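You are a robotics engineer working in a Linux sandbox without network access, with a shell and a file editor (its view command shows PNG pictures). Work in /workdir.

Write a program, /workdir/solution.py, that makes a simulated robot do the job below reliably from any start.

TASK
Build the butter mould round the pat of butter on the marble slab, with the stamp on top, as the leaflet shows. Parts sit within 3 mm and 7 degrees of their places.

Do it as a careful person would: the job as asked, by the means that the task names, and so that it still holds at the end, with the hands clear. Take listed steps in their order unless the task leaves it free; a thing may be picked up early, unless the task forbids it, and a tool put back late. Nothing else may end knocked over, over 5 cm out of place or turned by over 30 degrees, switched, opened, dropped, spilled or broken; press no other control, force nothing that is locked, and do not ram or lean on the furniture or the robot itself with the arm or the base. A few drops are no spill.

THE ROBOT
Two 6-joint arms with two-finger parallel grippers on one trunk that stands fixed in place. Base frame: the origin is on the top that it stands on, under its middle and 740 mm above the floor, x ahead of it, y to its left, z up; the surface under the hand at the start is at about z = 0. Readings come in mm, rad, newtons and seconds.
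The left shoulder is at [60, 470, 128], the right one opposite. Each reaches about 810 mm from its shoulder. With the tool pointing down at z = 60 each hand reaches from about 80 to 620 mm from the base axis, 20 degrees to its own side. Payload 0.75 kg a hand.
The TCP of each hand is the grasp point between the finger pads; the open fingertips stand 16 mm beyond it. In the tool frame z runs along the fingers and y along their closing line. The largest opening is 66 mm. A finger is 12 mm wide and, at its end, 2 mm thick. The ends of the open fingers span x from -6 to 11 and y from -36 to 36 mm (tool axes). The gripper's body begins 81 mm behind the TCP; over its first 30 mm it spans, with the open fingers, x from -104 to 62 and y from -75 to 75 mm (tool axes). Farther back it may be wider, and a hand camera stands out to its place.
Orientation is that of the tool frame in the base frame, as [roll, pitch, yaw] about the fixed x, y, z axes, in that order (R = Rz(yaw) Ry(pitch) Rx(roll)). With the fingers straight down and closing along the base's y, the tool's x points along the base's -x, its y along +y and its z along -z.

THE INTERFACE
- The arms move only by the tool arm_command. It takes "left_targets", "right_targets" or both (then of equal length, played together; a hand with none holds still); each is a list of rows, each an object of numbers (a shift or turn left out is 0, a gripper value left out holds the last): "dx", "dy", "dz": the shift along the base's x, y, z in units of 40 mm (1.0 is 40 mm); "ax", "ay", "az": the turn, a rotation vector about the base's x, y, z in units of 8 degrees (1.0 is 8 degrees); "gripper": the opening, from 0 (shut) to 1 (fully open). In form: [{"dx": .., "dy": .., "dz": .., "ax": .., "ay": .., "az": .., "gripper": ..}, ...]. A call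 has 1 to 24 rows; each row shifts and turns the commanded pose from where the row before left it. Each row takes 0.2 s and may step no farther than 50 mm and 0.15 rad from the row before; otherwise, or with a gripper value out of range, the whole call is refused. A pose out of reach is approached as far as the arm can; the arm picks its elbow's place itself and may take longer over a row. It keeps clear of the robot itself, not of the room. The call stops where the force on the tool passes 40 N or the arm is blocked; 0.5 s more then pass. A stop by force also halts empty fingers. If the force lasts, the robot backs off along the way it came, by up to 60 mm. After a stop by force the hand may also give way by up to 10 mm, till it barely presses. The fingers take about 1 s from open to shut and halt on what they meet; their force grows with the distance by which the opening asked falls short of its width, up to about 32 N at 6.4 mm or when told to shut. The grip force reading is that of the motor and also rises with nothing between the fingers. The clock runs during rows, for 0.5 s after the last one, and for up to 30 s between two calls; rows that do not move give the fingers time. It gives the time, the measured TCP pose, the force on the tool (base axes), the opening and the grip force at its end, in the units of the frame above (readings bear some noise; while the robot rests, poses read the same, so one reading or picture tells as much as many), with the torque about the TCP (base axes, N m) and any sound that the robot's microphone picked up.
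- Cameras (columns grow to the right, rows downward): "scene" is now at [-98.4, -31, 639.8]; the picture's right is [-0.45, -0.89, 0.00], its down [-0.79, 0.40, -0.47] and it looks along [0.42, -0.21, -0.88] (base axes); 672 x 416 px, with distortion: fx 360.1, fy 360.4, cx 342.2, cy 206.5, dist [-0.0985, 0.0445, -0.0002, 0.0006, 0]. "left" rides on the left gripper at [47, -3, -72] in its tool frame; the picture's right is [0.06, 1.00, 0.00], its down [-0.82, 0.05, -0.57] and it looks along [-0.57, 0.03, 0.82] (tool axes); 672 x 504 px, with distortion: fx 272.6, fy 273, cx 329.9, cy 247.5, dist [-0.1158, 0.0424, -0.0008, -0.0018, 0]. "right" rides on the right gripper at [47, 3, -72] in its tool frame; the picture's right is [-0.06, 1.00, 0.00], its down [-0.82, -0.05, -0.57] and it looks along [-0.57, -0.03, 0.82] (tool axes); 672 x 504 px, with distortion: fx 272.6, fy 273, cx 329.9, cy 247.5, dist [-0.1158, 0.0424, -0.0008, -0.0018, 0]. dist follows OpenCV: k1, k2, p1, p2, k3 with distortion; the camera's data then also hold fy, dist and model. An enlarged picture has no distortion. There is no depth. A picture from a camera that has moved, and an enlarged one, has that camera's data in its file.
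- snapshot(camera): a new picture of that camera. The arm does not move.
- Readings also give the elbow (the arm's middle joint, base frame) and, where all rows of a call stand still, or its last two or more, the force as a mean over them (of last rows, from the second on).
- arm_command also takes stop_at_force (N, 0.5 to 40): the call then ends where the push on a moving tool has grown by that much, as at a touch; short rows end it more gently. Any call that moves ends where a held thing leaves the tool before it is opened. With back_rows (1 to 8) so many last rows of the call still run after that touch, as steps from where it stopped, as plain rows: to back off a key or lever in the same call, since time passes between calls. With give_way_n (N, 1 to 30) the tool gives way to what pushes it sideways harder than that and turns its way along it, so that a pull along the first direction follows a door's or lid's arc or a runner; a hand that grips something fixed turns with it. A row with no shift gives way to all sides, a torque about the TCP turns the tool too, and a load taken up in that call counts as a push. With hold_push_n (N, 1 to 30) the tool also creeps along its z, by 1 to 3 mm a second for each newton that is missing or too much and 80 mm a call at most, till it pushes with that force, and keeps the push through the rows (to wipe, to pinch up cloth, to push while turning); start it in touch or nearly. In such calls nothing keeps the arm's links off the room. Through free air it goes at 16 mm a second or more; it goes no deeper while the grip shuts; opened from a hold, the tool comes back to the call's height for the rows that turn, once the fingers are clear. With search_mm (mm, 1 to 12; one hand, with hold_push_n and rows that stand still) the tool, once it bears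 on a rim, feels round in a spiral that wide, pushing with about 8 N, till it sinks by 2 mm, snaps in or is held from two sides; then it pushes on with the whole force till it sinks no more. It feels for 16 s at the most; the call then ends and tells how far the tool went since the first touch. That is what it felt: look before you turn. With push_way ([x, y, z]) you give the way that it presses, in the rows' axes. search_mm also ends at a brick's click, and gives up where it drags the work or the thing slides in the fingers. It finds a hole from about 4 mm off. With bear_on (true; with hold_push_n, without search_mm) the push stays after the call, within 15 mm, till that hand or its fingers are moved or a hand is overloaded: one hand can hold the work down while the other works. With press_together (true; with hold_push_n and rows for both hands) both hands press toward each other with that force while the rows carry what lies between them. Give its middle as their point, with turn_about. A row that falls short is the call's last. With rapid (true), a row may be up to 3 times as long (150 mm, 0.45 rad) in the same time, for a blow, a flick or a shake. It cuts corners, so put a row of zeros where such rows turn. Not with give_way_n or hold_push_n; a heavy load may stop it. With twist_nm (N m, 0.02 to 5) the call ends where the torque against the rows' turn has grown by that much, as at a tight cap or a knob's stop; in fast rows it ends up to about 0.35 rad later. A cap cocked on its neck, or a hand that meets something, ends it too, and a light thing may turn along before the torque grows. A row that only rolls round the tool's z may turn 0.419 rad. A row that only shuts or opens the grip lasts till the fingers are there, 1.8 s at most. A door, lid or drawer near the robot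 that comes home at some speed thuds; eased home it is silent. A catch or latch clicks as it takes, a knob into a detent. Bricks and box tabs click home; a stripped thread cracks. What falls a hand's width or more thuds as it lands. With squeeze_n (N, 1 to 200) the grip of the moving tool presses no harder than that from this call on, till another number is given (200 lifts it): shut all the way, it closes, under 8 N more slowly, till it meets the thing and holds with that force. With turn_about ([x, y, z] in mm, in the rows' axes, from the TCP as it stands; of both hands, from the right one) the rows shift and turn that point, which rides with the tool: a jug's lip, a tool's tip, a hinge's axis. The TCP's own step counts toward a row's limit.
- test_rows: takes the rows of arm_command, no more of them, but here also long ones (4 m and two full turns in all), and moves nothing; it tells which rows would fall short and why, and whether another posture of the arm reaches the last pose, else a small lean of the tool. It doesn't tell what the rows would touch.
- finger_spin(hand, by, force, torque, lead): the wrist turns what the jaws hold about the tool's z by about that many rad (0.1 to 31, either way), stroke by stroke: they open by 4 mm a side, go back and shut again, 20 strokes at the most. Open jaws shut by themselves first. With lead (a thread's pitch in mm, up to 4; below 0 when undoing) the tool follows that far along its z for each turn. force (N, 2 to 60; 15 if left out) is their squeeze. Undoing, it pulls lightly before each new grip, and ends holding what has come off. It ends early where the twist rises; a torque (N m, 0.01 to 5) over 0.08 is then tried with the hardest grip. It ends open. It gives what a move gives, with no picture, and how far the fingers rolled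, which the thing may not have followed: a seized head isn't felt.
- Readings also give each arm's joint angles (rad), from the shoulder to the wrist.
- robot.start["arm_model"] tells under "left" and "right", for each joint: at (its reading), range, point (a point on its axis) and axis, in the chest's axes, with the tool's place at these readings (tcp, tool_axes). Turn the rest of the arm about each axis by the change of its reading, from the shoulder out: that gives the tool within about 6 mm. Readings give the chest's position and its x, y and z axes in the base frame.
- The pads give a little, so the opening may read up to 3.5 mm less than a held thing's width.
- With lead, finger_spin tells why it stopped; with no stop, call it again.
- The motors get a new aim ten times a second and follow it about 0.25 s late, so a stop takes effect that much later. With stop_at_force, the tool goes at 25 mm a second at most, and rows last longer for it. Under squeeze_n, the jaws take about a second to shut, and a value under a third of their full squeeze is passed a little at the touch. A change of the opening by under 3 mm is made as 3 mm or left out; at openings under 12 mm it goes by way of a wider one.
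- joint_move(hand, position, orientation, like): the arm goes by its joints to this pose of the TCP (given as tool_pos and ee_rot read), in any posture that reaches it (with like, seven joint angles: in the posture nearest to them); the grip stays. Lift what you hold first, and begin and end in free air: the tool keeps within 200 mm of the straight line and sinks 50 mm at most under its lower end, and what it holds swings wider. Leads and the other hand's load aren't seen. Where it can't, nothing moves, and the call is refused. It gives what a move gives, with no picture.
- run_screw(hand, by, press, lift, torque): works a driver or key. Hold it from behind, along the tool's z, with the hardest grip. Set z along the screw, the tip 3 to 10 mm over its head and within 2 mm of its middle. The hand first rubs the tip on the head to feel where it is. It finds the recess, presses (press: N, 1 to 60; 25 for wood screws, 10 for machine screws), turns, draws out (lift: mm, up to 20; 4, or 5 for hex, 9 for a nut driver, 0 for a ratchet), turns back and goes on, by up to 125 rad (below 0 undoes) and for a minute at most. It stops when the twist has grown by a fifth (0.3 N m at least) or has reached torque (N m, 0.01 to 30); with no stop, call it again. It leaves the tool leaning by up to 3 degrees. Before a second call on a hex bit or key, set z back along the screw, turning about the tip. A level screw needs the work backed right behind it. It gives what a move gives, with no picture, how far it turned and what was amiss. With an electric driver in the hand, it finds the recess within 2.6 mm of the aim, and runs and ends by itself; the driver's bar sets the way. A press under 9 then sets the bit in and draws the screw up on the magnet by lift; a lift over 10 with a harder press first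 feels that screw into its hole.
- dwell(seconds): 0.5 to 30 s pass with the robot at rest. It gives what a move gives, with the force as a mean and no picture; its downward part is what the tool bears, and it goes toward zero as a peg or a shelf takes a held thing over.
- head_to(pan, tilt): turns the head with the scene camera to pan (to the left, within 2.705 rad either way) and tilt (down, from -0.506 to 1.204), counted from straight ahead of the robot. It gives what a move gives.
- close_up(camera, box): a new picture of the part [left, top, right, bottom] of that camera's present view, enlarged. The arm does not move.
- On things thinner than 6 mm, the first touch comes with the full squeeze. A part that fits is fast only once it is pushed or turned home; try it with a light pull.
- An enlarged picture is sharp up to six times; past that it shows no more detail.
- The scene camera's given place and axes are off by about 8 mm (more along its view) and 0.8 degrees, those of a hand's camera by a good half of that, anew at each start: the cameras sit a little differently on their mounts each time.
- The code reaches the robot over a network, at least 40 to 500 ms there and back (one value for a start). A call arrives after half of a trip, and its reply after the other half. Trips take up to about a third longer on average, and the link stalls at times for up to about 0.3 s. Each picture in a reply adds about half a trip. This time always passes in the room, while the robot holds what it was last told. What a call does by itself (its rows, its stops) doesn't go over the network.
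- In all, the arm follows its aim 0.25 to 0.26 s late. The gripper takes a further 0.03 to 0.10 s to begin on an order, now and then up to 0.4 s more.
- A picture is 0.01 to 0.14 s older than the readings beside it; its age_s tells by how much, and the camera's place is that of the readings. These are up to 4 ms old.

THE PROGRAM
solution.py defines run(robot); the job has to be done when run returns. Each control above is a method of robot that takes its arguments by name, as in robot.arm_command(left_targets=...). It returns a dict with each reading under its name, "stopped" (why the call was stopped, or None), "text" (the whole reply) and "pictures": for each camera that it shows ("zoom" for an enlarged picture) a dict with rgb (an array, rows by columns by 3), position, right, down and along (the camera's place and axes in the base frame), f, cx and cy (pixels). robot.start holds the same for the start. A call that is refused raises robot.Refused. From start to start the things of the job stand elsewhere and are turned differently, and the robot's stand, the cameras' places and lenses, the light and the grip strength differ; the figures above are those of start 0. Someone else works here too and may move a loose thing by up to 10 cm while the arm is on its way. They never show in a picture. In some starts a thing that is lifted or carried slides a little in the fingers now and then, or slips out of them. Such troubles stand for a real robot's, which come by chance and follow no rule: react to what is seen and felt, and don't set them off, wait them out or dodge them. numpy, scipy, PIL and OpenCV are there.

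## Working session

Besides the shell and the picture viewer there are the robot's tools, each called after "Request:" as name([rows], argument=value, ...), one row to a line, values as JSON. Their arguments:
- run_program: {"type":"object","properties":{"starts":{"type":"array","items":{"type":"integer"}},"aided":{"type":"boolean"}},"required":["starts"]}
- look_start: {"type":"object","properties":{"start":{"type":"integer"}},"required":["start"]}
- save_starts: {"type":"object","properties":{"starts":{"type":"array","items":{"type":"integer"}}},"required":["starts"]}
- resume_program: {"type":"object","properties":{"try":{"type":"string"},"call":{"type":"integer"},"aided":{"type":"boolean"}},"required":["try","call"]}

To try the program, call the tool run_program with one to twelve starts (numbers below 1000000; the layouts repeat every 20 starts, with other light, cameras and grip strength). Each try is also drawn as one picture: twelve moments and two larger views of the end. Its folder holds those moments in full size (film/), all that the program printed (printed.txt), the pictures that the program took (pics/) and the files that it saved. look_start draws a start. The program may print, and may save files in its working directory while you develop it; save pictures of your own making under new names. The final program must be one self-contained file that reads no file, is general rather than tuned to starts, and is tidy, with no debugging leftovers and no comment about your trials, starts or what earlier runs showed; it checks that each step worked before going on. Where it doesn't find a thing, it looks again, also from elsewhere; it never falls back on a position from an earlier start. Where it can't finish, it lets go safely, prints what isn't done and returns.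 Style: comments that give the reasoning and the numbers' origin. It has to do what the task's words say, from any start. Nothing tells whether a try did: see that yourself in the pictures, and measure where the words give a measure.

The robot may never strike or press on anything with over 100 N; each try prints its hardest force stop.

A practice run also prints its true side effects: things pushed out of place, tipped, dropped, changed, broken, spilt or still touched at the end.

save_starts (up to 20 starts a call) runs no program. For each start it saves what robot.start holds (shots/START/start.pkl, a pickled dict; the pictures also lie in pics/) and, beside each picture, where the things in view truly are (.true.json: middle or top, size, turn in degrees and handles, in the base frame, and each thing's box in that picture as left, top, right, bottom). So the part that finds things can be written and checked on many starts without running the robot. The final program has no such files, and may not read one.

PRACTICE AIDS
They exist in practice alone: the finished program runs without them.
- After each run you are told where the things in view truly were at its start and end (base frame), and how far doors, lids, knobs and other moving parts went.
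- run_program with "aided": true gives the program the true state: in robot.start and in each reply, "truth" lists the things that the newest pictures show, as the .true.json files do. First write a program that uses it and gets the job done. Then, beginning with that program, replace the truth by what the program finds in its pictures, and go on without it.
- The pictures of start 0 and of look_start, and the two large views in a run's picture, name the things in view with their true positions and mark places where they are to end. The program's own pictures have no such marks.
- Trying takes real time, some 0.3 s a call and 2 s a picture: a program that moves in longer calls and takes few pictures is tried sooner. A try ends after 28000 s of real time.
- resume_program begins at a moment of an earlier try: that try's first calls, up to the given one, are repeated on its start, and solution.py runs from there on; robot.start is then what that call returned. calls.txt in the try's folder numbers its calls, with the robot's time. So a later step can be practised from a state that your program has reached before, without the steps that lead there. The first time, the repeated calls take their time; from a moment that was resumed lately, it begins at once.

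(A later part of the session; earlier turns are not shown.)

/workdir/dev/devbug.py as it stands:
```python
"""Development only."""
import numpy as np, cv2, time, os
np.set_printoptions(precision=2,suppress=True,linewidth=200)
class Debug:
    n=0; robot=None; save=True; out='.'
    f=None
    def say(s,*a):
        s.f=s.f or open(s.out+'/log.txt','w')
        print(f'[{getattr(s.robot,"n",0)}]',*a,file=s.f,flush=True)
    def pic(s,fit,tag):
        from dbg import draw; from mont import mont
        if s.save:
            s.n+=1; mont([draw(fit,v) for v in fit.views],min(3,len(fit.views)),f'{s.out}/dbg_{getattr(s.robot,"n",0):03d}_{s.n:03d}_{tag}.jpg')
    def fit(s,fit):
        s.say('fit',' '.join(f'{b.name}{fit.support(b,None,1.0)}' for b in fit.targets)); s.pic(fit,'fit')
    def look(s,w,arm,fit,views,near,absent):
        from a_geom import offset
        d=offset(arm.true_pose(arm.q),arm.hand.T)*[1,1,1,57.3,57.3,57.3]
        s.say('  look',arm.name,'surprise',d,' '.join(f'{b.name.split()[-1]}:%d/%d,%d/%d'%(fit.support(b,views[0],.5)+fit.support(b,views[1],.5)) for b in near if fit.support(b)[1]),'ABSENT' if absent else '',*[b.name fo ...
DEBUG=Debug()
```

```bash
cd /workdir; cat dev/c_fit.py dev/d_kin.py
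```

```text
from b_shapes import *
# ======================================================================
# Measuring poses: the edges of the shapes are fitted to the pictures
# ======================================================================


class Body:
    """Something rigid at the pose T.  With a parent it rides on that, at the pose 'mount' in it."""

    def __init__(self, name, shape=None, T=None, parent=None, mount=None):
        self.name, self.shape, self.parent, self.mount = name, shape, parent, mount
        self.T = np.eye(4) if T is None else T

    @property
    def place(self):
        return self.T if self.parent is None else self.parent.place @ self.mount

    @property
    def root(self):
        return self if self.parent is None else self.parent.root


class View:
    """One picture, and the body that stands for its camera (x right, y down, z along)."""

    def __init__(self, picture, camera):
        self.camera = camera
        self.rgb = np.asarray(picture["rgb"], np.float32)
        self.focal = np.array([picture["f"], picture.get("fy", picture["f"])], float)
        self.centre = np.array([picture["cx"], picture["cy"]], float)
        self.dist = np.array(picture.get("dist", np.zeros(5)), float)

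    def project(self, points):
        p = apply(inv(self.camera.place), points)
        xy = p[..., :2] / np.maximum(p[..., 2:], 1.0)
        x, y = np.clip(xy[..., 0], -3, 3), np.clip(xy[..., 1], -3, 3)
        k1, k2, p1, p2, k3 = self.dist
        r2 = x * x + y * y
        k = 1 + r2 * (k1 + r2 * (k2 + r2 * k3))
        bent = np.stack([x * k + 2 * p1 * x * y + p2 * (r2 + 2 * x * x),
                         y * k + p1 * (r2 + 2 * y * y) + 2 * p2 * x * y], -1)
        return bent * self.focal + self.centre

    def rays(self, pixels):
        K = np.array([[self.focal[0], 0, self.centre[0]], [0, self.focal[1], self.centre[1]], [0, 0, 1]])
        xy = cv2.undistortPoints(np.asarray(pixels, float).reshape(-1, 1, 2), K, self.dist)[:, 0]
        return unit(np.c_[xy, np.ones(len(xy))] @ self.camera.place[:3, :3].T)

    def on_level(self, pixels, z):
        """Where the rays through these pixels meet the level z."""
        eye, d = self.camera.place[:3, 3], self.rays(pixels)
        return eye + d * ((z - eye[2]) / np.minimum(d[:, 2], -0.02))[:, None]

    def inside(self, pixels, margin=0):
        size = np.array(self.rgb.shape[1::-1]) - 1
        return np.all((pixels >= margin) & (pixels <= size - margin), -1)

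    def colours(self, pixels):
        pixels = np.asarray(pixels, np.float32)
        return cv2.remap(self.rgb, pixels[..., 0], pixels[..., 1], cv2.INTER_LINEAR,
                         borderMode=cv2.BORDER_REPLICATE)


def tint(rgb):
    """Two colour ratios and, with less weight because shade changes it, the brightness; all as logs."""
    v = np.log(np.maximum(rgb, 0) + 6.0)
    return np.stack([v[..., 0] - v[..., 1], v[..., 1] - v[..., 2], 0.3 * v[..., 1]], -1)


def cast(eye, rays, bodies):
    """What each ray meets first: its distance, its colour, and which body (-1: the table)."""
    depth = np.where(rays[:, 2] < -1e-3, -eye[2] / np.minimum(rays[:, 2], -1e-3), 1e5)
    colour, who = np.full(len(rays), TABLE), np.full(len(rays), -1)
    for k, body in enumerate(bodies):
        shape, back = body.shape, inv(body.place)
        o, d = apply(back, eye), rays @ back[:3, :3].T
        near = np.flatnonzero(np.linalg.norm(np.cross(d, shape.middle - o), axis=1) < shape.radius)
        if not len(near):
            continue
        slope = d[near] @ shape.planes[:, :3].T
        slope[np.abs(slope) < 1e-9] = 1e-9
        t = -(shape.planes[:, :3] @ o + shape.planes[:, 3]) / slope
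        enter = np.maximum.reduceat(np.where(slope < 0, t, -1e9), shape.firsts, axis=1)
        leave = np.minimum.reduceat(np.where(slope > 0, t, 1e9), shape.firsts, axis=1)
        enter[(enter > leave) | (enter < 8)] = 1e9      # a camera doesn't see its own housing
        hit = enter.min(1) < depth[near]
        depth[near[hit]], who[near[hit]] = enter.min(1)[hit], k
        colour[near[hit]] = np.array([s.colour for s in shape.solids])[enter.argmin(1)[hit]]
    return depth, colour, who


def outline_points(shape, eye, which, along):
    """Where the edges 'which' appear from the eye (in the shape's frame), and their outward way."""
    E = shape.edges[which]
    a, b, n1, n2, radius = E[:, :3], E[:, 3:6], E[:, 6:9], E[:, 9:12], E[:, 12:13]
    core = a + (b - a) * along[:, None] - radius * (n1 + n2)
    way = unit(b - a)
    out = unit(np.cross(way, core - eye))
    marked = E[:, 13] > 0
    # Outward is away from the solid; on a marked edge it is where the second face looks.
    out *= np.sign(np.sum(out * np.where(marked[:, None], n2, n1 + n2), 1))[:, None]
    point = core + radius * out
    faces = (np.sum(n1 * (eye - point), 1) > 0).astype(int) + (np.sum(n2 * (eye - point), 1) > 0)
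    return point, way, out, marked | (faces == 1)


def expected_edges(view, body, bodies, spacing=7.0):
    """Points on the body's edges that should show in this view, and the change of tint across each."""
    shape, T, eye = body.shape, body.place, view.camera.place[:3, 3]
    which, along = [], []
    for k, e in enumerate(shape.edges):
        marks = np.linspace(0, 1, 17)
        px = view.project(apply(T, e[:3] + np.outer(marks, e[3:6] - e[:3])))
        run = np.r_[0, np.cumsum(np.minimum(np.linalg.norm(np.diff(px, axis=0), axis=1), 80))]
        n = int(np.clip(run[-1] / spacing, 2, 60))
        along.append(np.interp((np.arange(n) + 0.5) / n * run[-1], run, marks))
        which.append(np.full(n, k))
    if not which:
        return None
    which, along = np.concatenate(which), np.concatenate(along)
    local, way, out, shows = outline_points(shape, apply(inv(T), eye), which, along)
    point, way, out = apply(T, local), way @ T[:3, :3].T, out @ T[:3, :3].T
    px = view.project(point)
    ahead = (point - eye) @ view.camera.place[:3, 2]
    keep = shows & view.inside(px, 5) & (ahead > 15)
    keep &= np.abs(np.sum(way * unit(point - eye), 1)) < 0.96       # not seen end-on
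    if not keep.any():
        return None
    which, along, local, point, way, out, px, ahead = (
        v[keep] for v in (which, along, local, point, way, out, px, ahead))
    # One ray just inside the edge and one just outside tell what hides it and what lies behind it.
    mm_per_px = ahead / view.focal[0]
    reach = (0.45 * shape.edges[which, 12] + np.maximum(0.6, 2 * mm_per_px))[:, None]
    depth, colour, who = (v.reshape(2, -1) for v in cast(
        eye, unit(np.vstack([point - reach * out, point + reach * out]) - eye), bodies))
    own = np.linalg.norm(point - eye, axis=1)
    change = TINTS[colour[1]] - TINTS[colour[0]]
    keep = (who[0] == bodies.index(body)) & (colour[0] == shape.colour) & (depth[1] > own - 3 - 2 * reach[:, 0])
    keep &= (np.linalg.norm(change, axis=1) > 0.17) & ((colour[1] != ROBOT) | (shape.colour == ROBOT))
    if not keep.any():
        return None
    tangent = unit(view.project(point + 0.3 * way) - px)
    normal = tangent[:, ::-1] * (1, -1)
    normal *= np.sign(np.sum(normal * (view.project(point + 0.3 * out) - px), 1))[:, None]
    found = dict(which=which, along=along, local=local, px=px, normal=normal, change=change, scale=mm_per_px)
    return {name: v[keep] for name, v in found.items()}


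def find_edges(view, marks, reach):
    """Look across each expected edge, up to reach px, for the expected change of tint.

    Gives how far off it lies (px, outward) and whether there is one.
    """
    n, margin = len(marks["px"]), 6
    steps = np.arange(-int(reach.max()) - margin, int(reach.max()) + margin + 1)
    line = marks["px"][:, None] + steps[None, :, None] * marks["normal"][:, None]
    tangent = marks["normal"][:, None, ::-1] * (1, -1)
    profile = sum(view.colours(line + s * tangent) for s in (-2.4, -1.2, 0, 1.2, 2.4)) / 5
    slope = np.linalg.norm(gaussian_filter1d(profile, 0.9, axis=1, order=1), axis=2)
    tints = tint(gaussian_filter1d(profile, 0.7, axis=1))
    change = np.roll(tints, -3, 1) - np.roll(tints, 3, 1)
    size = np.linalg.norm(marks["change"], axis=1)[:, None]
    match = np.sum(change * marks["change"][:, None], 2) / size
    agree = match / np.maximum(np.linalg.norm(change, axis=2), 1e-6)
    peak = (slope >= np.roll(slope, 1, 1)) & (slope > np.roll(slope, -1, 1)) & (slope > 2.5)
    peak &= (match > 0.35 * size) & (agree > 0.6) & (np.abs(steps) <= reach[:, None]) & view.inside(line, 2)
    score = np.where(peak, np.minimum(match / size, 1.2) * agree ** 2 * np.sqrt(slope)
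                     * np.exp(-0.5 * (steps / reach[:, None]) ** 2), 0)
    at = np.clip(score.argmax(1), 1, len(steps) - 2)
    before, top, after = (slope[np.arange(n), at + k] for k in (-1, 0, 1))
    fine = 0.5 * (before - after) / np.minimum(before - 2 * top + after, -1e-6)
    return steps[at] + np.clip(fine, -0.5, 0.5), score.max(1) > 0


class Tie:
    """What is known beforehand: 'body' lies at T (in 'base', if given), give or take shift and turn.

    The leeway counts along the axes of the frame 'about' of the body (its own if left out).
    """

    def __init__(self, body, T, shift, turn, base=None, about=None):
        self.body, self.T, self.base = body, T.copy(), base
        self.about = np.eye(4) if about is None else about
        self.leeway = np.r_[np.ones(3) * shift, np.ones(3) * turn * DEG]

    def error(self):
        wanted = self.T if self.base is None else self.base.place @ self.T
        return offset(wanted @ self.about, self.body.place @ self.about) / self.leeway


def twist_map(T):
    """How a small step of a frame (in its own axes) shows in the frame that lies at T in it."""
    R, t = T[:3, :3].T, T[:3, 3]
    return np.block([[R, R @ np.cross(np.eye(3), t).T], [np.zeros((3, 3)), R]])


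class Fit:
    """Least squares over the poses of all tied bodies, from the edges of 'targets' in the views."""

    EDGE_MM, EDGE_PX = 0.08, 0.3        # scatter of one edge point: the shape's, and the picture's

    def __init__(self, views, targets, bodies, ties):
        self.views, self.targets, self.bodies, self.ties = views, targets, bodies, ties
        self.free = list(dict.fromkeys(t.body for t in ties))
        self.size = 6 * len(self.free)
        self.seen = []

    def columns(self, body):
        k = self.free.index(body)
        return slice(6 * k, 6 * k + 6)

    def tie_terms(self):
        H, g = np.zeros((self.size, self.size)), np.zeros(self.size)
        for tie in self.ties:
            J = np.zeros((6, self.size))
            J[:, self.columns(tie.body)] = twist_map(tie.about)
            if tie.base is not None and tie.base.root in self.free:
                root = tie.base.root
                J[:, self.columns(root)] -= twist_map(inv(root.T) @ tie.body.T @ tie.about)
            J /= tie.leeway[:, None]
            H += J.T @ J
            g -= J.T @ tie.error()
        return H, g

    def edge_terms(self, view, body, marks):
        """How far each expected edge point now lies from where it was expected, and its derivatives."""
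        point = apply(body.place, marks["local"])
        px = view.project(point)
        grad = np.stack([np.sum((view.project(point + 0.05 * e) - px) * marks["normal"], 1) / 0.05
                         for e in np.eye(3)], 1)
        J = np.zeros((len(px), self.size))
        for root, sign in ((body.root, 1), (view.camera.root, -1)):
            if root in self.free:
                local = grad @ root.T[:3, :3]
                J[:, self.columns(root)] += sign * np.c_[local, np.cross(apply(inv(root.T), point), local)]
        return np.sum((px - marks["px"]) * marks["normal"], 1), J

    def solve(self, rounds=(60, 30, 14, 7, 4, 3)):
        """Each round looks for the edges anew, at most so many px away, and refits."""
        doubt = np.linalg.inv(self.tie_terms()[0])
        for limit in rounds:
            self.seen = []
            for view, body in itertools.product(self.views, self.targets):
                marks = expected_edges(view, body, self.bodies)
                if marks is not None:
                    J = self.edge_terms(view, body, marks)[1]
                    spread = np.sqrt(np.maximum(np.sum(J @ doubt * J, 1), 0))
                    marks["reach"] = np.clip(2.5 * spread + 2, 3, limit)
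                    marks["off"], marks["found"] = find_edges(view, marks, marks["reach"])
                    self.seen.append((view, body, marks))
            for strict in (0.6, 0.35, 0.2, 0.12):       # stray points count less and less
                H, g = self.tie_terms()
                for view, body, marks in self.seen:
                    moved, J = self.edge_terms(view, body, marks)
                    marks["left"] = marks["off"] - moved
                    sigma = np.hypot(self.EDGE_PX, self.EDGE_MM / marks["scale"])
                    width = np.maximum(1.5 * sigma, strict * marks["reach"])
                    # Points on one edge share their errors, so a long edge counts as about 8 points.
                    share = np.minimum(1, 8 / np.bincount(marks["which"])[marks["which"]])
                    w = share * marks["found"] / (1 + (marks["left"] / width) ** 2) ** 2 * (1.5 / width) ** 2
                    H += J.T * w @ J
                    g += J.T @ (w * marks["left"])
                step = np.linalg.solve(H, g)
                for body in self.free:
                    d = step[self.columns(body)]
                    body.T = body.T @ pose(d[:3], d[3:])
        self.doubt = np.linalg.inv(H)
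        return self

    def support(self, body, view=None, slack=0.35):
        """How many of the body's expected edge points lie within slack mm, and how many were expected."""
        good = total = 0
        for v, b, marks in self.seen:
            if b is body and view in (None, v):
                close = np.abs(marks["left"]) < np.maximum(1.2, slack / marks["scale"])
                good, total = good + np.sum(marks["found"] & close), total + len(close)
        return int(good), total

    def shows(self, body, share=0.5, slack=0.5, view=None):
        good, total = self.support(body, view, slack)
        return good >= max(10, share * total)

    def misses(self, body):
        """The body should be well in view, but isn't where it was."""
        good, total = self.support(body, None, 1.0)
        return total >= 25 and good < 0.35 * total
from c_fit import *
# ======================================================================
# The arm's joints
# ======================================================================
ALONG_X = pose(turn=(0, -np.pi / 2, 0)) @ np.diag([-1.0, 1, -1, 1])     # the tool, stretched out along +x


def turn_about(axis, angle):
    c, s, T = np.cos(angle), np.sin(angle), np.eye(4)
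    i, j = (axis + 1) % 3, (axis + 2) % 3
    T[i, i], T[i, j], T[j, i], T[j, j] = c, -s, s, c
    return T


class Joints:
    """Waist, upper arm (from upright), elbow (from straight), and the roll, pitch and roll of the wrist."""

    def __init__(self, model, chest):
        points = np.array(model["point"], float)
        self.shoulder = points[1] + chest
        self.upper = np.linalg.norm(points[3] - points[1])
        self.fore = np.linalg.norm(points[5] - points[3])
        self.hand = np.linalg.norm(np.array(model["tcp"]) - points[5])

    def frames(self, q):
        """The poses of the elbow, the wrist and the tool."""
        T = flat(*self.shoulder) @ turn_about(2, q[0]) @ turn_about(1, q[1] - np.pi / 2)
        elbow = T @ flat(self.upper, 0) @ turn_about(1, q[2])
        wrist = elbow @ flat(self.fore, 0) @ turn_about(0, q[3]) @ turn_about(1, q[4]) @ turn_about(0, q[5])
        return elbow, wrist, wrist @ flat(self.hand, 0) @ ALONG_X

    def tool(self, q):
        return self.frames(q)[2]

    def solve(self, T):
        """The joint angles for a tool pose, elbow up; the elbow comes out straight if it is too far."""
        d = T[:3, 3] - self.hand * T[:3, 2] - self.shoulder
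        far = np.linalg.norm(d)
        bend = min(1.0, (far ** 2 - self.upper ** 2 - self.fore ** 2) / (2 * self.upper * self.fore))
        waist, elbow = np.arctan2(d[1], d[0]), np.arccos(bend)
        upper = np.arccos(d[2] / far) - np.arctan2(self.fore * np.sin(elbow), self.upper + self.fore * bend)
        W = (turn_about(2, waist) @ turn_about(1, upper + elbow - np.pi / 2)).T @ T @ ALONG_X.T
        return np.array([waist, upper, elbow, np.arctan2(W[1, 0], -W[2, 0]), np.arccos(np.clip(W[0, 0], -1, 1)),
                         np.arctan2(W[0, 1], W[0, 2])])
```

```bash
cd /workdir; cat dev/e_find.py dev/f_arm.py
```

```text
from d_kin import *
# ======================================================================
# Finding things in a whole picture
# ======================================================================
BLUE, PALE, DARK, BROWN, YELLOW = range(5)
FAMILY = np.array([BLUE, PALE, DARK, BROWN, BROWN, YELLOW, DARK, DARK, PALE, PALE])     # of each material
WORK_AREA = np.array([(-120, -480), (640, 480)])        # x and y, from and to: all that the arms reach


def colour_families(view):
    """One mask for each family of colours.  The table is the bluest large area and gives the reference."""
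    tints = tint(cv2.GaussianBlur(view.rgb, (0, 0), 0.6))
    warmth = tints[..., 0] + tints[..., 1]
    tints = tints - np.median(tints[warmth < np.percentile(warmth, 15)], 0)
    shades = np.vstack([TINTS, (0.0, 0.0, -0.13), (0.46, 0.55, -0.25)])       # and table and wood in shadow
    family = np.r_[FAMILY, BLUE, BROWN][np.linalg.norm(tints[:, :, None] - shades, axis=3).argmin(2)]
    return [(family == k).astype(np.float32) for k in range(5)]


def pattern(view, pieces, T):
    """The picture that a group of (shape, pose) pieces at T would make: its corner, and its families."""
    eye = view.camera.place[:3, 3]
    order = sorted(pieces[1:], key=lambda p: -np.linalg.norm(apply(T @ p[1], p[0].middle) - eye))
    hulls = [(view.project(apply(T @ at, s.corners)), FAMILY[s.colour])
             for shape, at in pieces[:1] + order for s in shape.solids]
    everything = np.vstack([h for h, _ in hulls])
    corner = np.floor(everything.min(0)).astype(int) - 5
    canvas = np.full((np.ceil(everything.max(0)).astype(int) + 6 - corner)[::-1], 255, np.uint8)
    for points, family in hulls:
        hull = cv2.convexHull(np.round((points - corner - 0.5) * 16).astype(np.int32))
        cv2.fillConvexPoly(canvas, hull, int(family), cv2.LINE_8, 4)
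    return corner, canvas


def match_around(view, masks, pieces, family, spot, yaws, radius):
    """The best (score, pose) for each yaw within radius px of a spot on the table; 1 is a perfect match.

    Matching colours count for a pose, and the main family running on beyond the outline against it.
    """
    pad, out = 400, []
    centre = view.project([*spot, 0])
    for yaw in yaws:
        corner, canvas = pattern(view, pieces, flat(*spot, 0, yaw))
        ring = (cv2.dilate(np.uint8(canvas != 255), np.ones((7, 7))) > 0) & (canvas == 255)
        (x, y), (h, w) = corner + pad - radius, canvas.shape
        if min(x, y) < 0 or y + h + 2 * radius > masks[0].shape[0] or x + w + 2 * radius > masks[0].shape[1]:
            continue
        families, score = [k for k in np.unique(canvas) if k != 255], 0
        for k in families:
            weight = (canvas == k) / np.sum(canvas == k)
            weight = weight * (1 if len(families) == 1 else 0.7 if k == family else 0.3 / (len(families) - 1))
            if k == family and BLUE not in families:
                weight = weight - 0.6 * ring / ring.sum()
            score = score + cv2.matchTemplate(masks[k][y:y + h + 2 * radius, x:x + w + 2 * radius],
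                                              weight.astype(np.float32), cv2.TM_CCORR)
        _, best, _, at = cv2.minMaxLoc(score)
        out.append((best, flat(*view.on_level([centre + np.array(at) - radius], 0)[0], yaw)))
    return out


def candidates(view, masks, pieces, family, yaws, keep=4):
    """The likeliest poses on the table of a group of pieces, best first, as (score, pose)."""
    area = min(np.sum(pattern(view, pieces, flat(300, 0, 0, yaw))[1] == family) for yaw in (0, np.pi / 2))
    # Seeds: a grid of spots round which there is enough of the right colour.
    window = int(1.5 * np.sqrt(area)) + 24
    amount = cv2.boxFilter(masks[family], -1, (window, window), normalize=False)
    spots = np.array(list(itertools.product(*(np.arange(a, b, 70) for a, b in WORK_AREA.T))), float)
    height = np.mean([apply(at, shape.middle)[2] for shape, at in pieces])
    px = view.project(np.c_[spots, np.full(len(spots), height)])
    padded = [np.pad(m, 400) for m in masks]
    found = []
    for spot, p in zip(spots, px):
        if view.inside(p) and amount[int(p[1]), int(p[0])] > 0.25 * area:
            radius = int(42 * view.focal[0] / np.linalg.norm(np.r_[spot, 0] - view.camera.place[:3, 3]))
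            found += sorted(match_around(view, padded, pieces, family, spot, yaws, radius), key=lambda c: -c[0])[:2]
    best = []
    for _, T in sorted(found, key=lambda c: -c[0]):
        if len(best) < keep and all(np.linalg.norm(offset(T, other) * (1, 1, 1, 0, 0, 60)) > 30 for _, other in best):
            finer = yaw_of(T) + np.arange(-8, 9, 2) * DEG
            best.append(max(match_around(view, padded, pieces, family, T[:2, 3], finer, 8) or [(0, T)],
                            key=lambda c: c[0]))
    return sorted(best, key=lambda c: -c[0])


def align(view, hand, things, riding, step=6, reach=16):
    """Turn the hand about its camera till the things' colours fall on those of its picture.

    This takes out the errors that are too large for the edges; 'riding' is what moves with the hand.
    """
    h, w = (n // step for n in view.rgb.shape[:2])
    grid = np.stack(np.meshgrid(np.arange(-reach, w + reach), np.arange(-reach, h + reach)), -1)
    pixels, eye, start = (grid + 0.5) * step - 0.5, view.camera.place[:3, 3], hand.T
    own = (cast(eye, view.rays(pixels), riding)[2] >= 0).reshape(grid.shape[:2])[reach:-reach, reach:-reach]
    free = 1 - cv2.dilate(np.uint8(own), np.ones((3, 3)))
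    masks = [cv2.resize(m, (w, h), interpolation=cv2.INTER_AREA) * free for m in colour_families(view)]
    about, tried = view.camera.mount, []
    for roll in np.array([0, -3, 3, -6, 6]) * DEG:
        hand.T = start @ about @ flat(0, 0, 0, roll) @ inv(about)
        family = FAMILY[cast(eye, view.rays(pixels), things)[1]].reshape(grid.shape[:2])
        score = sum(cv2.matchTemplate(np.float32(family == k), masks[k], cv2.TM_CCORR) for k in range(5))
        _, best, _, at = cv2.minMaxLoc(score)
        right, down = (np.array(at) - reach) * step / view.focal
        tried.append((best, hand.T @ about @ pose(turn=(-0.85 * down, 0.85 * right, 0)) @ inv(about)))
    hand.T = max(tried, key=lambda t: t[0])[1]


HALF_TURN, FULL_TURN = np.arange(0, 180, 10) * DEG, np.arange(0, 360, 10) * DEG
# The leaflet is known by the foot of its card, with table before and beside it.
LEAFLET_FOOT = Shape([box(span(450), (-112, -60), (0, 0.1), TABLE),
                      Solid([(x, y, z + dz) for x in span(420) for y, z in ((-96.5, 0), (-80.5, 30)) for dz in (0, 0.1)],
                            PAPER)])
from e_find import *
# ======================================================================
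# Moving an arm
# ======================================================================
DOWN = np.diag([-1.0, 1, -1, 1])        # fingers down, the camera behind them on the -x side
FULL_OPENING = 66.0
# The ranges of the robot's arm model in the angles of Joints, less about 6 degrees for the errors of
# the readings.  The elbow stays 28 degrees short of straight, and the wrist off its straight pose.
LOWEST = np.array([-2.9, -1.4, 0.49, -2.0, 0.3, -2.85])
HIGHEST = np.array([2.9, 1.32, 2.75, 2.0, 2.09, 2.85])
# Turning a joint back costs a jump of the command by twice its play: not worth it for less than this.
WORTH_TURNING = np.array([1.0, 4.0, 1.5, 2.0, 2.0, 2.5]) / 1000
LIMB = Shape([box((0, 300), span(70), span(76), ROBOT)])


class Setback(Exception):
    """A step didn't go as meant; the job looks at the table again and goes on from what it finds."""


def camera_pose(picture):
    T = pose(picture["position"])
    T[:3, :3] = Rotation.from_matrix(np.c_[picture["right"], picture["down"], picture["along"]]).as_matrix()
    return T


class Arm:
    """An arm, with what has been learnt of its errors.

    skew: offsets of the six joints and of the shoulder's place, between readings and pictures.
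    sag, play: a joint rests at its command + sag - play * (the way it last went).
    """

    def __init__(self, robot, name):
        self.robot, self.name = robot, name
        self.joints = Joints(robot.start["arm_model"][name], np.array(robot.start["chest position"]))
        self.skew = np.zeros(9)
        self.skew_doubt = np.diag(np.r_[np.array([1, 1, 1, 2.5, 2.5, 2.5]) * DEG, 10, 10, 3] ** 2)
        self.lag = np.c_[np.zeros(6), np.array([2.5, 13, 4, 3, 4, 2.5]) / 1000]       # sag and play
        self.lag_doubt = np.array([np.diag([0.03, 0.3 * p]) ** 2 for p in self.lag[:, 1]])
        self.way = np.zeros(6)
        self.hand = Body(name + " hand", PALM)
        self.fingers = [Body(name + " finger", FINGERS[s], parent=self.hand) for s in (-1, 1)]
        self.limbs = [Body(name + " limb", LIMB) for _ in range(2)]
        self.bodies = [self.hand] + self.fingers + self.limbs
        self.load, self.seen = None, False
        self.take(robot.start)
        self.given_mount = inv(self.read) @ camera_pose(robot.start["pictures"][name])
        self.camera = Body(name + " camera", parent=self.hand, mount=self.given_mount)
        self.command, self.wanted, self.last_seen = self.read, self.hand.T, self.q

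    def true_pose(self, q):
        return flat(*self.skew[6:]) @ self.joints.tool(q + self.skew[:6])

    def angles(self, T):
        """The readings at which the hand truly is at T."""
        return self.joints.solve(flat(*-self.skew[6:]) @ T) - self.skew[:6]

    def reaches(self, T):
        q = self.angles(T)
        return bool(np.all((q > LOWEST) & (q < HIGHEST)) and q[2] + self.skew[2] > 0.3)

    def take(self, reply):
        read = pose(reply[self.name + "_tool_pos"])
        read[:3, :3] = Rotation.from_euler("xyz", reply[self.name + "_ee_rot"]).as_matrix()
        self.width, self.force = reply[self.name + "_width"], np.array(reply[self.name + "_force"])
        self.update(read)

    def update(self, read):
        """Bring the model of the arm, and of what it holds, up to this reading of the tool's pose."""
        self.read, self.q = read, self.joints.solve(read)
        before, self.hand.T = self.hand.T, self.true_pose(self.q)
        if self.load is not None:
            self.load.T = self.hand.T @ inv(before) @ self.load.T
        for side, finger in zip((-1, 1), self.fingers):
            finger.mount = flat(0, side * self.width / 2)
        elbow = self.joints.frames(self.q)[0]
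        self.limbs[0].T = elbow @ turn_about(1, -self.q[2]) @ flat(-self.joints.upper, 0)
        self.limbs[1].T = elbow

    def skew_slopes(self):
        """How the hand's pose depends on the skew, which gets less sure the farther the arm has gone."""
        gone = min(1.0, 0.06 + np.linalg.norm(self.q - self.last_seen))
        doubt = self.skew_doubt + np.diag(np.r_[np.full(6, 0.007), np.full(3, 1.5)] ** 2) * gone
        T = self.true_pose(self.q)
        J = [offset(T, self.true_pose(self.q + 1e-4 * e)) / 1e-4 for e in np.eye(6)]
        return np.c_[np.array(J).T, np.vstack([T[:3, :3].T, np.zeros((3, 3))])], doubt

    def tie(self, slack=1.0):
        """Where the readings put the hand; most of the doubt is a turn about the wrist."""
        J, doubt = self.skew_slopes()
        wrist = flat(0, 0, -self.joints.hand)
        spread = 1.5 * slack * np.sqrt(np.diag(twist_map(wrist) @ J @ doubt @ J.T @ twist_map(wrist).T))
        return Tie(self.hand, self.true_pose(self.q), spread[:3], spread[3:] / DEG, about=wrist)

    def learn(self):
        """Take in the hand's pose as a picture has just shown it (a Kalman step)."""
        J, doubt = self.skew_slopes()
        noise = np.diag(np.r_[np.full(3, 0.05), np.full(3, 0.0004)] ** 2)
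        gain = doubt @ J.T @ np.linalg.inv(J @ doubt @ J.T + noise)
        for _ in range(3):
            self.skew = self.skew + gain @ offset(self.true_pose(self.q), self.hand.T)
        self.skew_doubt, self.last_seen, self.seen = doubt - gain @ J @ doubt, self.q, True

    def learn_lag(self, before, command, travel):
        """Take in where each joint has come to rest against its command (a Kalman step for each).

        The sag wanders as the command travels (mm), most in the elbow, and changes with the posture.
        """
        wander = np.array([2, 3, 5, 1.5, 4, 2]) / 1000 * min(1, 0.1 + np.sqrt(travel / 25))
        self.lag_doubt[:, 0, 0] += wander ** 2 + 0.012 ** 2 * min(np.linalg.norm(self.q - before), 1) ** 2
        for j in range(6):
            h = np.array([1, -self.way[j]])
            miss = self.q[j] - command[j] - h @ self.lag[j]
            # A joint that stood still tells something only if it should have moved.
            if (self.q[j] - before[j]) * self.way[j] > 0.001 or miss * self.way[j] < 0:
                gain = self.lag_doubt[j] @ h / (h @ self.lag_doubt[j] @ h + 0.001 ** 2)
                self.lag[j] += gain * miss
                self.lag_doubt[j] -= np.outer(gain, h @ self.lag_doubt[j])
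        self.lag[:, 1] = np.clip(self.lag[:, 1], 0.001, 0.03)

    @staticmethod
    def row(A, B):
        shift, turn = (B[:3, 3] - A[:3, 3]) / 40, turn_of(B @ inv(A)) / (8 * DEG)
        return dict(zip(("dx", "dy", "dz", "ax", "ay", "az"), map(float, np.r_[shift, turn])))

    def send(self, rows, **options):
        for first in range(0, len(rows), 24):
            reply = self.robot.arm_command(**{self.name + "_targets": rows[first:first + 24]}, **options)
            self.take(reply)
            trouble = reply["stopped"] or next((key for key in reply if "out of reach" in key), None)
            if trouble:
                # The robot now commands the pose that it has got to.
                self.command, self.wanted = self.read, self.hand.T
                self.lag[:, 0], self.lag_doubt[:, 0, 0] = 0, 0.02 ** 2
                raise Setback(f"the {self.name} arm stopped: {trouble}")

    def follow(self, path, touching=False, rest=0):
        """Go through a list of joint readings, one a row, the first being where the way starts.

        Each joint's command leads by its play, so that it arrives in spite of its friction.
        """
        rows, before, turned, travel = [], self.q, path[0].copy(), 0
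        for k, q in enumerate(path[1:], 1):
            ahead = path[min(k + 3, len(path) - 1)]
            moves = ((ahead - turned) * self.way > 0) | (np.abs(ahead - turned) > WORTH_TURNING)
            self.way[moves], turned[moves] = np.sign(ahead - turned)[moves], ahead[moves]
            command = q - self.lag[:, 0] + self.lag[:, 1] * self.way
            A, B = self.command, self.joints.tool(command)
            step = offset(A, B)
            n = int(max(np.linalg.norm(step[:3]) / 48, np.linalg.norm(step[3:]) / 0.145)) + 1
            rows += [self.row(blend(A, B, i / n), blend(A, B, (i + 1) / n)) for i in range(n)]
            self.command, travel = B, travel + np.linalg.norm(step[:3])
        self.send(rows + [{}] * rest)
        self.wanted = self.true_pose(path[-1])
        if not touching:
            self.learn_lag(before, command, travel)

    def move(self, T, speed=40.0, touching=False):
        """Take the hand straight to T at up to this speed (mm/s); it ends slowly, as that scatters less.

        In touch with something the way starts at the last aim, so that the push is kept.
        """
        start = self.wanted if touching else self.hand.T
        step = offset(start, T)
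        length = max(np.linalg.norm(step[:3]), 200 * np.linalg.norm(step[3:]), 0.01)
        left = [0.0]
        while left[-1] < length:
            left.append(left[-1] + min(0.2 * speed, 0.5 + 0.8 * left[-1]))
        path = [self.angles(blend(T, start, d / left[-1])) for d in reversed(left)]
        self.follow(path if touching else [self.q] + path[1:], touching)

    def swing(self, stations):
        """Go by the joints through the given readings, starting and ending softly."""
        marks = np.array([self.q] + list(stations))
        fine = np.vstack([np.linspace(a, b, 20, endpoint=False) for a, b in zip(marks, marks[1:])] + [marks[-1]])
        tools = [self.joints.tool(q) for q in fine]
        steps = np.array([offset(a, b) for a, b in zip(tools, tools[1:])])
        # A row takes 0.2 s: at most 200 mm/s and 0.65 rad/s.
        effort = np.r_[0, np.cumsum(np.maximum(np.linalg.norm(steps[:, :3], axis=1) / 40,
                                               np.linalg.norm(steps[:, 3:], axis=1) / 0.13) + 1e-6)]
        pace = np.r_[0.2, 0.5, 0.8, np.ones(max(0, int(np.ceil(effort[-1] - 3)))), 0.7, 0.45, 0.25, 0.1]
        at = np.r_[0, np.cumsum(pace)] / pace.sum() * effort[-1]
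        self.follow(list(np.array([np.interp(at, effort, fine[:, j]) for j in range(6)]).T), rest=1)

    def grip(self, opening, squeeze=200):
        row = {"gripper": float(np.clip(opening / FULL_OPENING, 0, 1))}
        self.send([row, {}], squeeze_n=squeeze)
```

```bash
cd /workdir; cat dev/g_world.py dev/h_plan.py
```

```text
from f_arm import *
from devbug import DEBUG
# ======================================================================
# The table and what is on it
# ======================================================================
HERE = np.eye(4)
FLIP = flat(0, 0, 0, np.pi)
PINCH = flat(3, 0, 8)       # the middle of the pads' last 15 mm, in the tool's frame
# How far a thing may have gone since it was last seen: mm along, and degrees about, x, y and z.
ON_TABLE = (1.5, 1.5, 0.04), (0.03, 0.03, 1.0)
IN_SLOT = (0.6, 0.6, 0.3), (0.7, 0.7, 0.5)
LET_GO = (2.0, 2.0, 3.0), (3.0, 3.0, 3.0)
HELD = (1.5, 0.4, 1.5), (0.7, 3.0, 0.7)         # in the tool's axes: it swivels about the closing line


class Thing(Body):
    """A thing of the job.  It stands on, or is held by, the body 'on' (None: the table)."""

    def __init__(self, name, shape, on=None, T=None, leeway=ON_TABLE):
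        super().__init__(name, shape, T)
        self.on, self.leeway = on, leeway

    def tie(self, slack=1.0):
        about = inv(self.T) @ self.on.T @ PINCH if self.leeway is HELD else inv(pose(turn=turn_of(self.T)))
        base = HERE if self.on is None else self.on.T
        return Tie(self, inv(base) @ self.T, *(slack * np.array(self.leeway)), self.on, about)


def resting(body, shift, turn):
    return Tie(body, body.T, (shift, shift, 0.04), (0.03, 0.03, turn))


class World:
    def __init__(self, robot):
        self.robot = robot
        self.arms = [Arm(robot, name) for name in ("left", "right")]
        self.head, self.head_error, self.overview = Body("head camera"), HERE, None
        self.post, self.leaflet = Body("mast", POST), Body("leaflet", LEAFLET)
        self.slab, self.stamp = Thing("slab", SLAB), Thing("stamp", STAMP_SHAPE)
        # The pat lies 4 mm up in its dish, and the boards stand 8 mm up in the slots of their blocks.
        self.pat = Thing("pat of butter", PAT, T=flat(0, 0, 4))
        self.dish = Thing("dish", DISH_SHAPE, self.pat)
        blocks = Thing("long block", SIDE_BLOCK), Thing("small block", END_BLOCK)
        self.sides = [Thing("long side", SIDE, blocks[0], flat(0, y, 8), IN_SLOT) for y in (-28, 28)]
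        self.ends = [Thing("short end", END, blocks[1], flat(x, 0, 8), IN_SLOT) for x in (-27, 27)]
        self.things = [self.slab, *blocks, *self.sides, *self.ends, self.pat, self.dish, self.stamp]
        self.lost = set(self.things) | {self.leaflet}
        self.surveyed = False

    @property
    def known(self):
        return [b for b in self.things if b not in self.lost]

    @property
    def fixtures(self):
        return [b for b in (self.post, self.leaflet) if b not in self.lost]

    @property
    def bodies(self):
        return self.known + self.fixtures + [b for arm in self.arms for b in arm.bodies]

    def group(self, thing):
        return [thing] + [b for b in self.things if b.on is thing]

    # ---------------------------------------------------------------- pictures
    def aim_head(self, pan, tilt):
        self.robot.head_to(pan=pan, tilt=tilt)
        self.robot.dwell(seconds=0.5)
        picture = self.robot.snapshot(camera="scene")["pictures"]["scene"]
        if self.overview is not None:
            self.head_error = inv(self.head_given) @ self.head.T
        self.head_given = camera_pose(picture)
        self.head.T = self.head_given @ self.head_error
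        self.overview = View(picture, self.head)

    def close_up(self, things, margin=10):
        """An enlarged picture of these things from the head."""
        px = self.overview.project(np.vstack([apply(b.place, b.shape.corners) for b in things]))
        size = np.array(self.overview.rgb.shape[1::-1], float)
        zoom = np.clip(np.min(size / (np.ptp(px, axis=0) + 2 * margin)), 1.2, 6)
        corner = np.clip((px.min(0) + px.max(0) - size / zoom) / 2, 0, size - size / zoom)
        reply = self.robot.close_up(camera="scene", box=[int(v) for v in np.r_[corner, corner + size / zoom]])
        return View(reply["pictures"]["zoom"], self.head)

    def hand_view(self, arm):
        """A picture from a hand; its data also tell how far the joints have crept since the last move."""
        picture = self.robot.snapshot(camera=arm.name)["pictures"][arm.name]
        arm.update(camera_pose(picture) @ inv(arm.given_mount))
        return View(picture, arm.camera)

    def locate_camera(self, arm):
        """Find how a hand's camera sits on its mount from the open fingers in its picture."""
        view = self.hand_view(arm)
        view.camera = loose = Body("camera", T=arm.camera.place)
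        fit = Fit([view], arm.fingers, arm.fingers, [Tie(loose, loose.T, (3, 3, 6), 0.4)])
        fit.solve((50, 35, 20, 12, 7, 4, 3))
        found = all(fit.shows(finger) for finger in arm.fingers)
        if found:
            arm.camera.mount = inv(arm.hand.T) @ loose.T
        return found

    def look(self, arm, focus):
        """Measure the hand and the things round it in one fit to the hand's and the head's pictures.

        The things in 'focus' have to show, and no neighbour may have gone.
        """
        views = [self.hand_view(arm), self.close_up(focus)]
        near = [b for b in self.known if b in focus or np.linalg.norm((b.T - arm.hand.T)[:2, 3]) < 260]
        before = [(b, b.T) for b in self.known + [arm.hand]]
        riding = arm.bodies[:3] + [arm.load] * (arm.load is not None)
        for slack in (1, 3):
            ties = [arm.tie(slack)] + [b.tie(slack) for b in self.known]
            if slack > 1 or np.linalg.norm(arm.q - arm.last_seen) > 0.3 or not arm.seen:
                grip = inv(arm.hand.T) @ riding[-1].place
                align(views[0], arm.hand, [b for b in self.known + self.fixtures if b not in riding], riding)
                if arm.load is not None:
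                    arm.load.T = arm.hand.T @ grip
            fit = Fit(views, near, self.bodies, ties).solve((30, 18, 10, 6, 4, 3) if slack == 1 else (60, 40, 25, 15, 8, 5, 3))
            good, total = np.sum([fit.support(b, views[0], 0.6) for b in near if b is not arm.load], 0)
            absent = [b for b in near if fit.misses(b) or (b in focus and not fit.shows(b))]
            DEBUG.look(self, arm, fit, views, near, absent)
            if good >= max(20, 0.45 * total) and not absent:
                arm.learn()
                return fit
            for body, T in before:
                body.T = T
        raise Setback("not seen where expected: " + (", ".join(b.name for b in absent) or "the hand"))

    # ---------------------------------------------------------------- finding
    def free_masks(self):
        """The colour masks of the overview, with the known things blotted out."""
        blot = np.ones(self.overview.rgb.shape[:2], np.uint8)
        for body in self.known:
            for solid in body.shape.solids:
                if FAMILY[solid.colour] in (BROWN, YELLOW):
                    px = self.overview.project(apply(body.T, solid.corners))
                    cv2.fillConvexPoly(blot, cv2.convexHull(np.round(px).astype(np.int32)), 0)
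        return [m * blot for m in colour_families(self.overview)]

    def behind_leaflet(self, T):
        x, y, _ = apply(inv(self.leaflet.T), T[:3, 3])
        return self.leaflet not in self.lost and y > -96 and abs(x) < 210 + 0.3 * (y + 96)

    def find(self, group):
        """Look for a thing with all that stood on it; the best matches are checked in close-ups."""
        origin = flat(*group[0].T[:2, 3], 0, yaw_of(group[0].T))
        pieces = [(b.shape, inv(origin) @ b.T) for b in group if b is not self.dish]
        family = FAMILY[pieces[0 if group[0] is self.slab else -1][0].colour]
        others = [b for b in self.bodies if b not in group]
        carrier = Body("group")
        riders = [Body(b.name, b.shape, parent=carrier, mount=inv(origin) @ b.T) for b in group]
        telling = [r for r in riders if r.shape.colour not in (BLOCK, ROBOT)] or riders
        head, first = self.head.T, len(self.known) == 0
        yaws = FULL_TURN if self.surveyed else HALF_TURN
        for score, T in candidates(self.overview, self.free_masks(), pieces, family, yaws, 5):
            if score < 0.45 or self.behind_leaflet(T):
                continue
            view = None
            for twist in (0, -18, 18):      # a small, round thing's yaw is unsure in the overview
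                carrier.T = T @ flat(0, 0, 0, twist * DEG)
                view = view or self.close_up(riders)
                # The first thing found also shows, by its size, how far off the camera is.
                ties = [resting(carrier, 6, 8)] + [Tie(self.head, head, (4, 4, 16), 0.4)] * first
                fit = Fit([view], riders, riders + others, ties).solve((45, 30, 20, 14, 9, 6, 4))
                DEBUG.fit(fit)
                if all(fit.shows(r, 0.6, 1.0) for r in telling):
                    for body, rider in zip(group, riders):
                        body.T = rider.place
                    self.lost -= set(group)
                    return view
                self.head.T = head
        return None

    def find_leaflet(self):
        facing, foot = np.arange(-126, -53, 6) * DEG, flat(0, 96)
        for score, T in candidates(self.overview, self.free_masks(), [(LEAFLET_FOOT, foot)], PALE, facing, 2):
            card = Body("leaflet", LEAFLET, T @ foot)
            fit = Fit([self.overview], [card], [card] + self.known, [resting(card, 15, 4)])
            if score > 0.6 and fit.solve((20, 12, 7, 4)).shows(card, 0.4):
                self.leaflet.T = card.T
                self.lost.discard(self.leaflet)
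                return

    def face_notches(self, side, views):
        """Turn a long side's model so that its notches are where the pictures show them."""
        unlike = np.zeros(2)
        for view, (k, y), x in itertools.product(views, enumerate((3.6, -3.6)), (-45, 45)):
            spots = apply(side.T, [(x + dx, y, 62) for dx in (-3.5, 0, 3.5, -10, 10)])
            eye, px = view.camera.place[:3, 3], view.project(spots)
            depth = cast(eye, unit(spots - eye), self.bodies)[0]
            if view.inside(px, 2).all() and np.all(depth > np.linalg.norm(spots - eye, axis=1) - 3):
                rgb = view.colours(px[None])[0]
                unlike[k] += np.abs(rgb[:3] - rgb[3:].mean(0)).mean()
        DEBUG.say("notches", unlike)
        if unlike[1] > unlike[0]:
            side.T = side.T @ FLIP

    def survey(self):
        """Check what is known and look for what is lost.  The things' sizes correct the camera's pose."""
        self.overview = View(self.robot.snapshot(camera="scene")["pictures"]["scene"], self.head)
        views, bases = [], [b for b in self.things if b.on is None]
        for base in bases:
            group = [b for b in self.group(base) if b not in self.lost and len(b.shape.edges)]
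            if group:
                views.append(self.close_up(group))
                fit = Fit(views[-1:], group, self.bodies, [b.tie(2) for b in self.group(base)])
                fit.solve((20, 12, 7, 4, 3))
                DEBUG.fit(fit)
                for thing in filter(fit.misses, group):
                    self.lost |= set(self.group(thing))
        for base in bases:
            if base in self.lost:
                views.append(self.find(self.group(base)))
            if base is self.slab:
                self.find_leaflet()
        views = [v for v in views if v is not None]
        standing = [b for b in self.known if b.leeway is not HELD]
        if not self.surveyed and not self.lost:
            ties = [Tie(self.head, self.head_given, (7, 7, 14), 0.8)]
            ties += [resting(b, 20, 2) if b.on is None and b is not self.pat else b.tie() for b in standing if b is not self.pat]
            ties += [Tie(self.pat, self.pat.T, (20, 20, 0.1), (0.03, 0.03, 2))]
            fit = Fit(views, standing, self.bodies, ties).solve((10, 7, 5, 4, 3))
            DEBUG.fit(fit)
            self.find_leaflet()
            self.surveyed = True
        for side in self.sides:
            if side in standing and side.on is not self.slab:
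                self.face_notches(side, views)
from g_world import *
# ======================================================================
# Planning: grips, clearances and ways
# ======================================================================


def gap(a, b, enough=40.0):
    """About how far apart two bodies are (never overrated by much); at most 'enough'."""
    for one, other in ((a, b), (b, a)):
        T = inv(other.place) @ one.place
        if np.linalg.norm(apply(T, one.shape.middle) - other.shape.middle) > a.shape.radius + b.shape.radius + enough:
            break
        points = apply(T, one.shape.wire)
        corners = other.shape.corners
        points = points[np.all((points > corners.min(0) - enough) & (points < corners.max(0) + enough), 1)]
        if len(points):
            heights = points @ other.shape.planes[:, :3].T + other.shape.planes[:, 3]
            enough = min(enough, np.maximum.reduceat(heights, other.shape.firsts, axis=1).min())
    return enough


def clearance(movers, obstacles):
    """The least gap between these bodies and the obstacles or the table."""
    least = min(apply(m.place, m.shape.corners)[:, 2].min() for m in movers)
    for mover, obstacle in itertools.product(movers, obstacles):
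        least = gap(mover, obstacle, min(least, 40.0))
    return least


def hand_at(T, opening):
    """The palm and the two fingers of a hand at T."""
    return [Body("palm", PALM, T)] + [Body("finger", FINGERS[s], T @ flat(0, s * opening / 2)) for s in (-1, 1)]


class Hold:
    """A way to hold a kind of thing: pinched at a point, across a width, from any of several sides.

    'closing' gives the frames (in the thing's) whose y is the closing line and whose z is the way that
    the fingers point when they are not tilted.
    """

    def __init__(self, point, closing, width, opening, squeeze=200):
        self.frames = [pose(point) @ R for R in closing]
        self.width, self.opening, self.squeeze = width, opening, squeeze

    def grips(self, tilts):
        """The tool's poses in the thing's frame, with their tilts about the closing line."""
        return [(F @ pose(turn=(0, tilt, 0)) @ inv(PINCH), tilt) for F in self.frames for tilt in tilts]


def from_above(*degrees):
    return [flat(0, 0, 0, d * DEG) @ DOWN for d in degrees]


# The fingertips stand 7.6 mm beyond the pinch.  On a long side they stay 2 mm above the pat's top, on
# an end 8 mm.  Soft food dents from about 7 N, and the pat weighs little over 1 N.
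HOLDS = {SIDE: Hold((0, 0, 55.6), from_above(0, 180), 11, 30),
         END: Hold((0, 0, 52), from_above(90, 270), 8, 28),
         PAT: Hold((0, 0, 19), from_above(0, 180), 45, 66, squeeze=4),
         STAMP_SHAPE: Hold((0, 0, 44), from_above(*range(0, 360, 30)), 27, 52)}
TILTS = np.arange(-48, 49, 6) * DEG
ABOVE = 40.0        # how far a thing is lifted straight out of its place, or comes straight down into it


SPOT = Shape([prism([(65, 0), (65, 60)], ROBOT)])       # room to put any part down in


class Plan:
    def __init__(self, arm, thing, hold, grip, goal, cost):
        self.arm, self.thing, self.hold, self.grip, self.goal, self.cost = arm, thing, hold, grip, goal, cost


def strain(arm, T):
    """How awkward a pose is for the arm: near a joint's limit, or far out; infinite if out of reach."""
    q = arm.angles(T)
    room = np.minimum(q - LOWEST, HIGHEST - q)
    return np.inf if room.min() < 0 else float(np.sum(np.exp(-room / 0.2)))


def plan_move(world, thing, goals, hold=None, start=None, lift=ABOVE, drop=ABOVE):
    """The easiest way for either arm to take the thing from 'start' to one of the goals; None if there is none."""
    hold, start = hold or HOLDS[thing.shape], thing.T if start is None else start
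    options = []
    for arm, (grip, tilt) in itertools.product(world.arms, hold.grips(TILTS)):
        taking = (tilt / (25 * DEG)) ** 2 + strain(arm, start @ grip)
        if np.isfinite(taking) and arm.reaches(raised(start @ grip, lift)):
            for goal in goals:
                cost = taking + 2 * strain(arm, goal @ grip)
                if np.isfinite(cost) and arm.reaches(raised(goal @ grip, drop)):
                    options.append(Plan(arm, thing, hold, grip, goal, cost))
    others = [b for b in world.known + world.fixtures if b is not thing]
    best = None
    for plan in sorted(options, key=lambda p: p.cost):
        if best is not None and plan.cost > best.cost:
            break
        for T, opening in ((start, hold.opening), (plan.goal, hold.width + 10)):
            palm, *fingers = hand_at(T @ plan.grip, opening)
            room = min(clearance([palm], others + [Body("part", thing.shape, T)]) - 8, 4 * clearance(fingers, others) - 2)
            plan.cost += np.inf if room < 0 else 2 * np.exp(-room / 6)
        if np.isfinite(plan.cost) and (best is None or plan.cost < best.cost):
            best = plan
    return best


def plan_relay(world, thing, goals, drop):
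    """The first of two moves, for a thing that no arm can take to its goal in one."""
    others = [b for b in world.known + world.fixtures if b is not thing]
    if thing is world.pat:      # food is put down only on the slab
        spots = [world.slab.T @ flat(x, 0, 24) for x in (0, -40, 40)]
    else:
        spots = [flat(x, y) for x in range(140, 380, 40) for y in range(-200, 201, 40)]
        room = [clearance([Body("spot", SPOT, raised(T, 20))], others) for T in spots]
        spots = sorted((T for T, r in zip(spots, room) if r > 5), key=lambda T: np.hypot(T[0, 3] - 220, T[1, 3]))[:10]
    options = []
    for spot, yaw in itertools.product(spots, np.arange(0, 360 if thing.shape is SIDE else 180, 30) * DEG):
        stop = spot @ flat(0, 0, 0, yaw)
        first = plan_move(world, thing, [stop])
        second = first and plan_move(world, thing, goals, start=stop, drop=drop)
        if second:
            options.append((first.cost + second.cost, first))
            if options[-1][0] < 1.5:
                break
    return min(options, key=lambda o: o[0], default=(0, None))[1]


def route(world, arm, T, opening):
    """Joint readings by which the hand, with its load, gets to T well clear of everything."""
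    other = next(a for a in world.arms if a is not arm)
    obstacles = [b for b in world.known + world.fixtures if b is not arm.load] + other.bodies

    def room(q):
        hand = arm.true_pose(q)
        movers = hand_at(hand, opening)
        if arm.load is not None:
            movers.append(Body("load", arm.load.shape, hand @ inv(arm.hand.T) @ arm.load.T))
        return clearance(movers, obstacles)

    def detour(q, rise, pull):
        hand = arm.true_pose(q)
        inward = unit(arm.joints.shoulder[:2] - hand[:2, 3])
        return np.clip(arm.angles(flat(*pull * inward, rise) @ hand), LOWEST, HIGHEST)

    start, end = arm.q, arm.angles(T)
    ends = [(arm.true_pose(q), room(q)) for q in (start, end)]
    best = (-np.inf, None)
    for rise, pull, lead in itertools.product((0, 30, 60, 100), (0, 40, 100), (0.12, 0)):
        stations = [detour(start + s * (end - start), rise, pull) for s in (lead, 1 - lead)] + [end]
        spare = np.inf
        for a, b in zip([start] + stations, stations):
            for q in np.linspace(a, b, int(np.abs(b - a) @ (25, 25, 20, 10, 10, 5)) + 2)[1:]:
                # On the way the hand may be 2 cm off; near either end it is known as well as it is there.
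                need = min([28] + [0.8 * r + 0.1 * np.linalg.norm(offset(E, arm.true_pose(q)) * (1, 1, 1, 100, 100, 100))
                                   for E, r in ends])
                spare = min(spare, room(q) - need)
            if spare < best[0]:
                break
        best = max(best, (spare, stations), key=lambda b: b[0])
        if spare > 0:
            break
    DEBUG.say("route", rise, pull, lead, round(best[0], 1), [round(r) for _, r in ends])
    if best[0] < -12:
        raise Setback(f"no clear way for the {arm.name} arm")
    return best[1]
```

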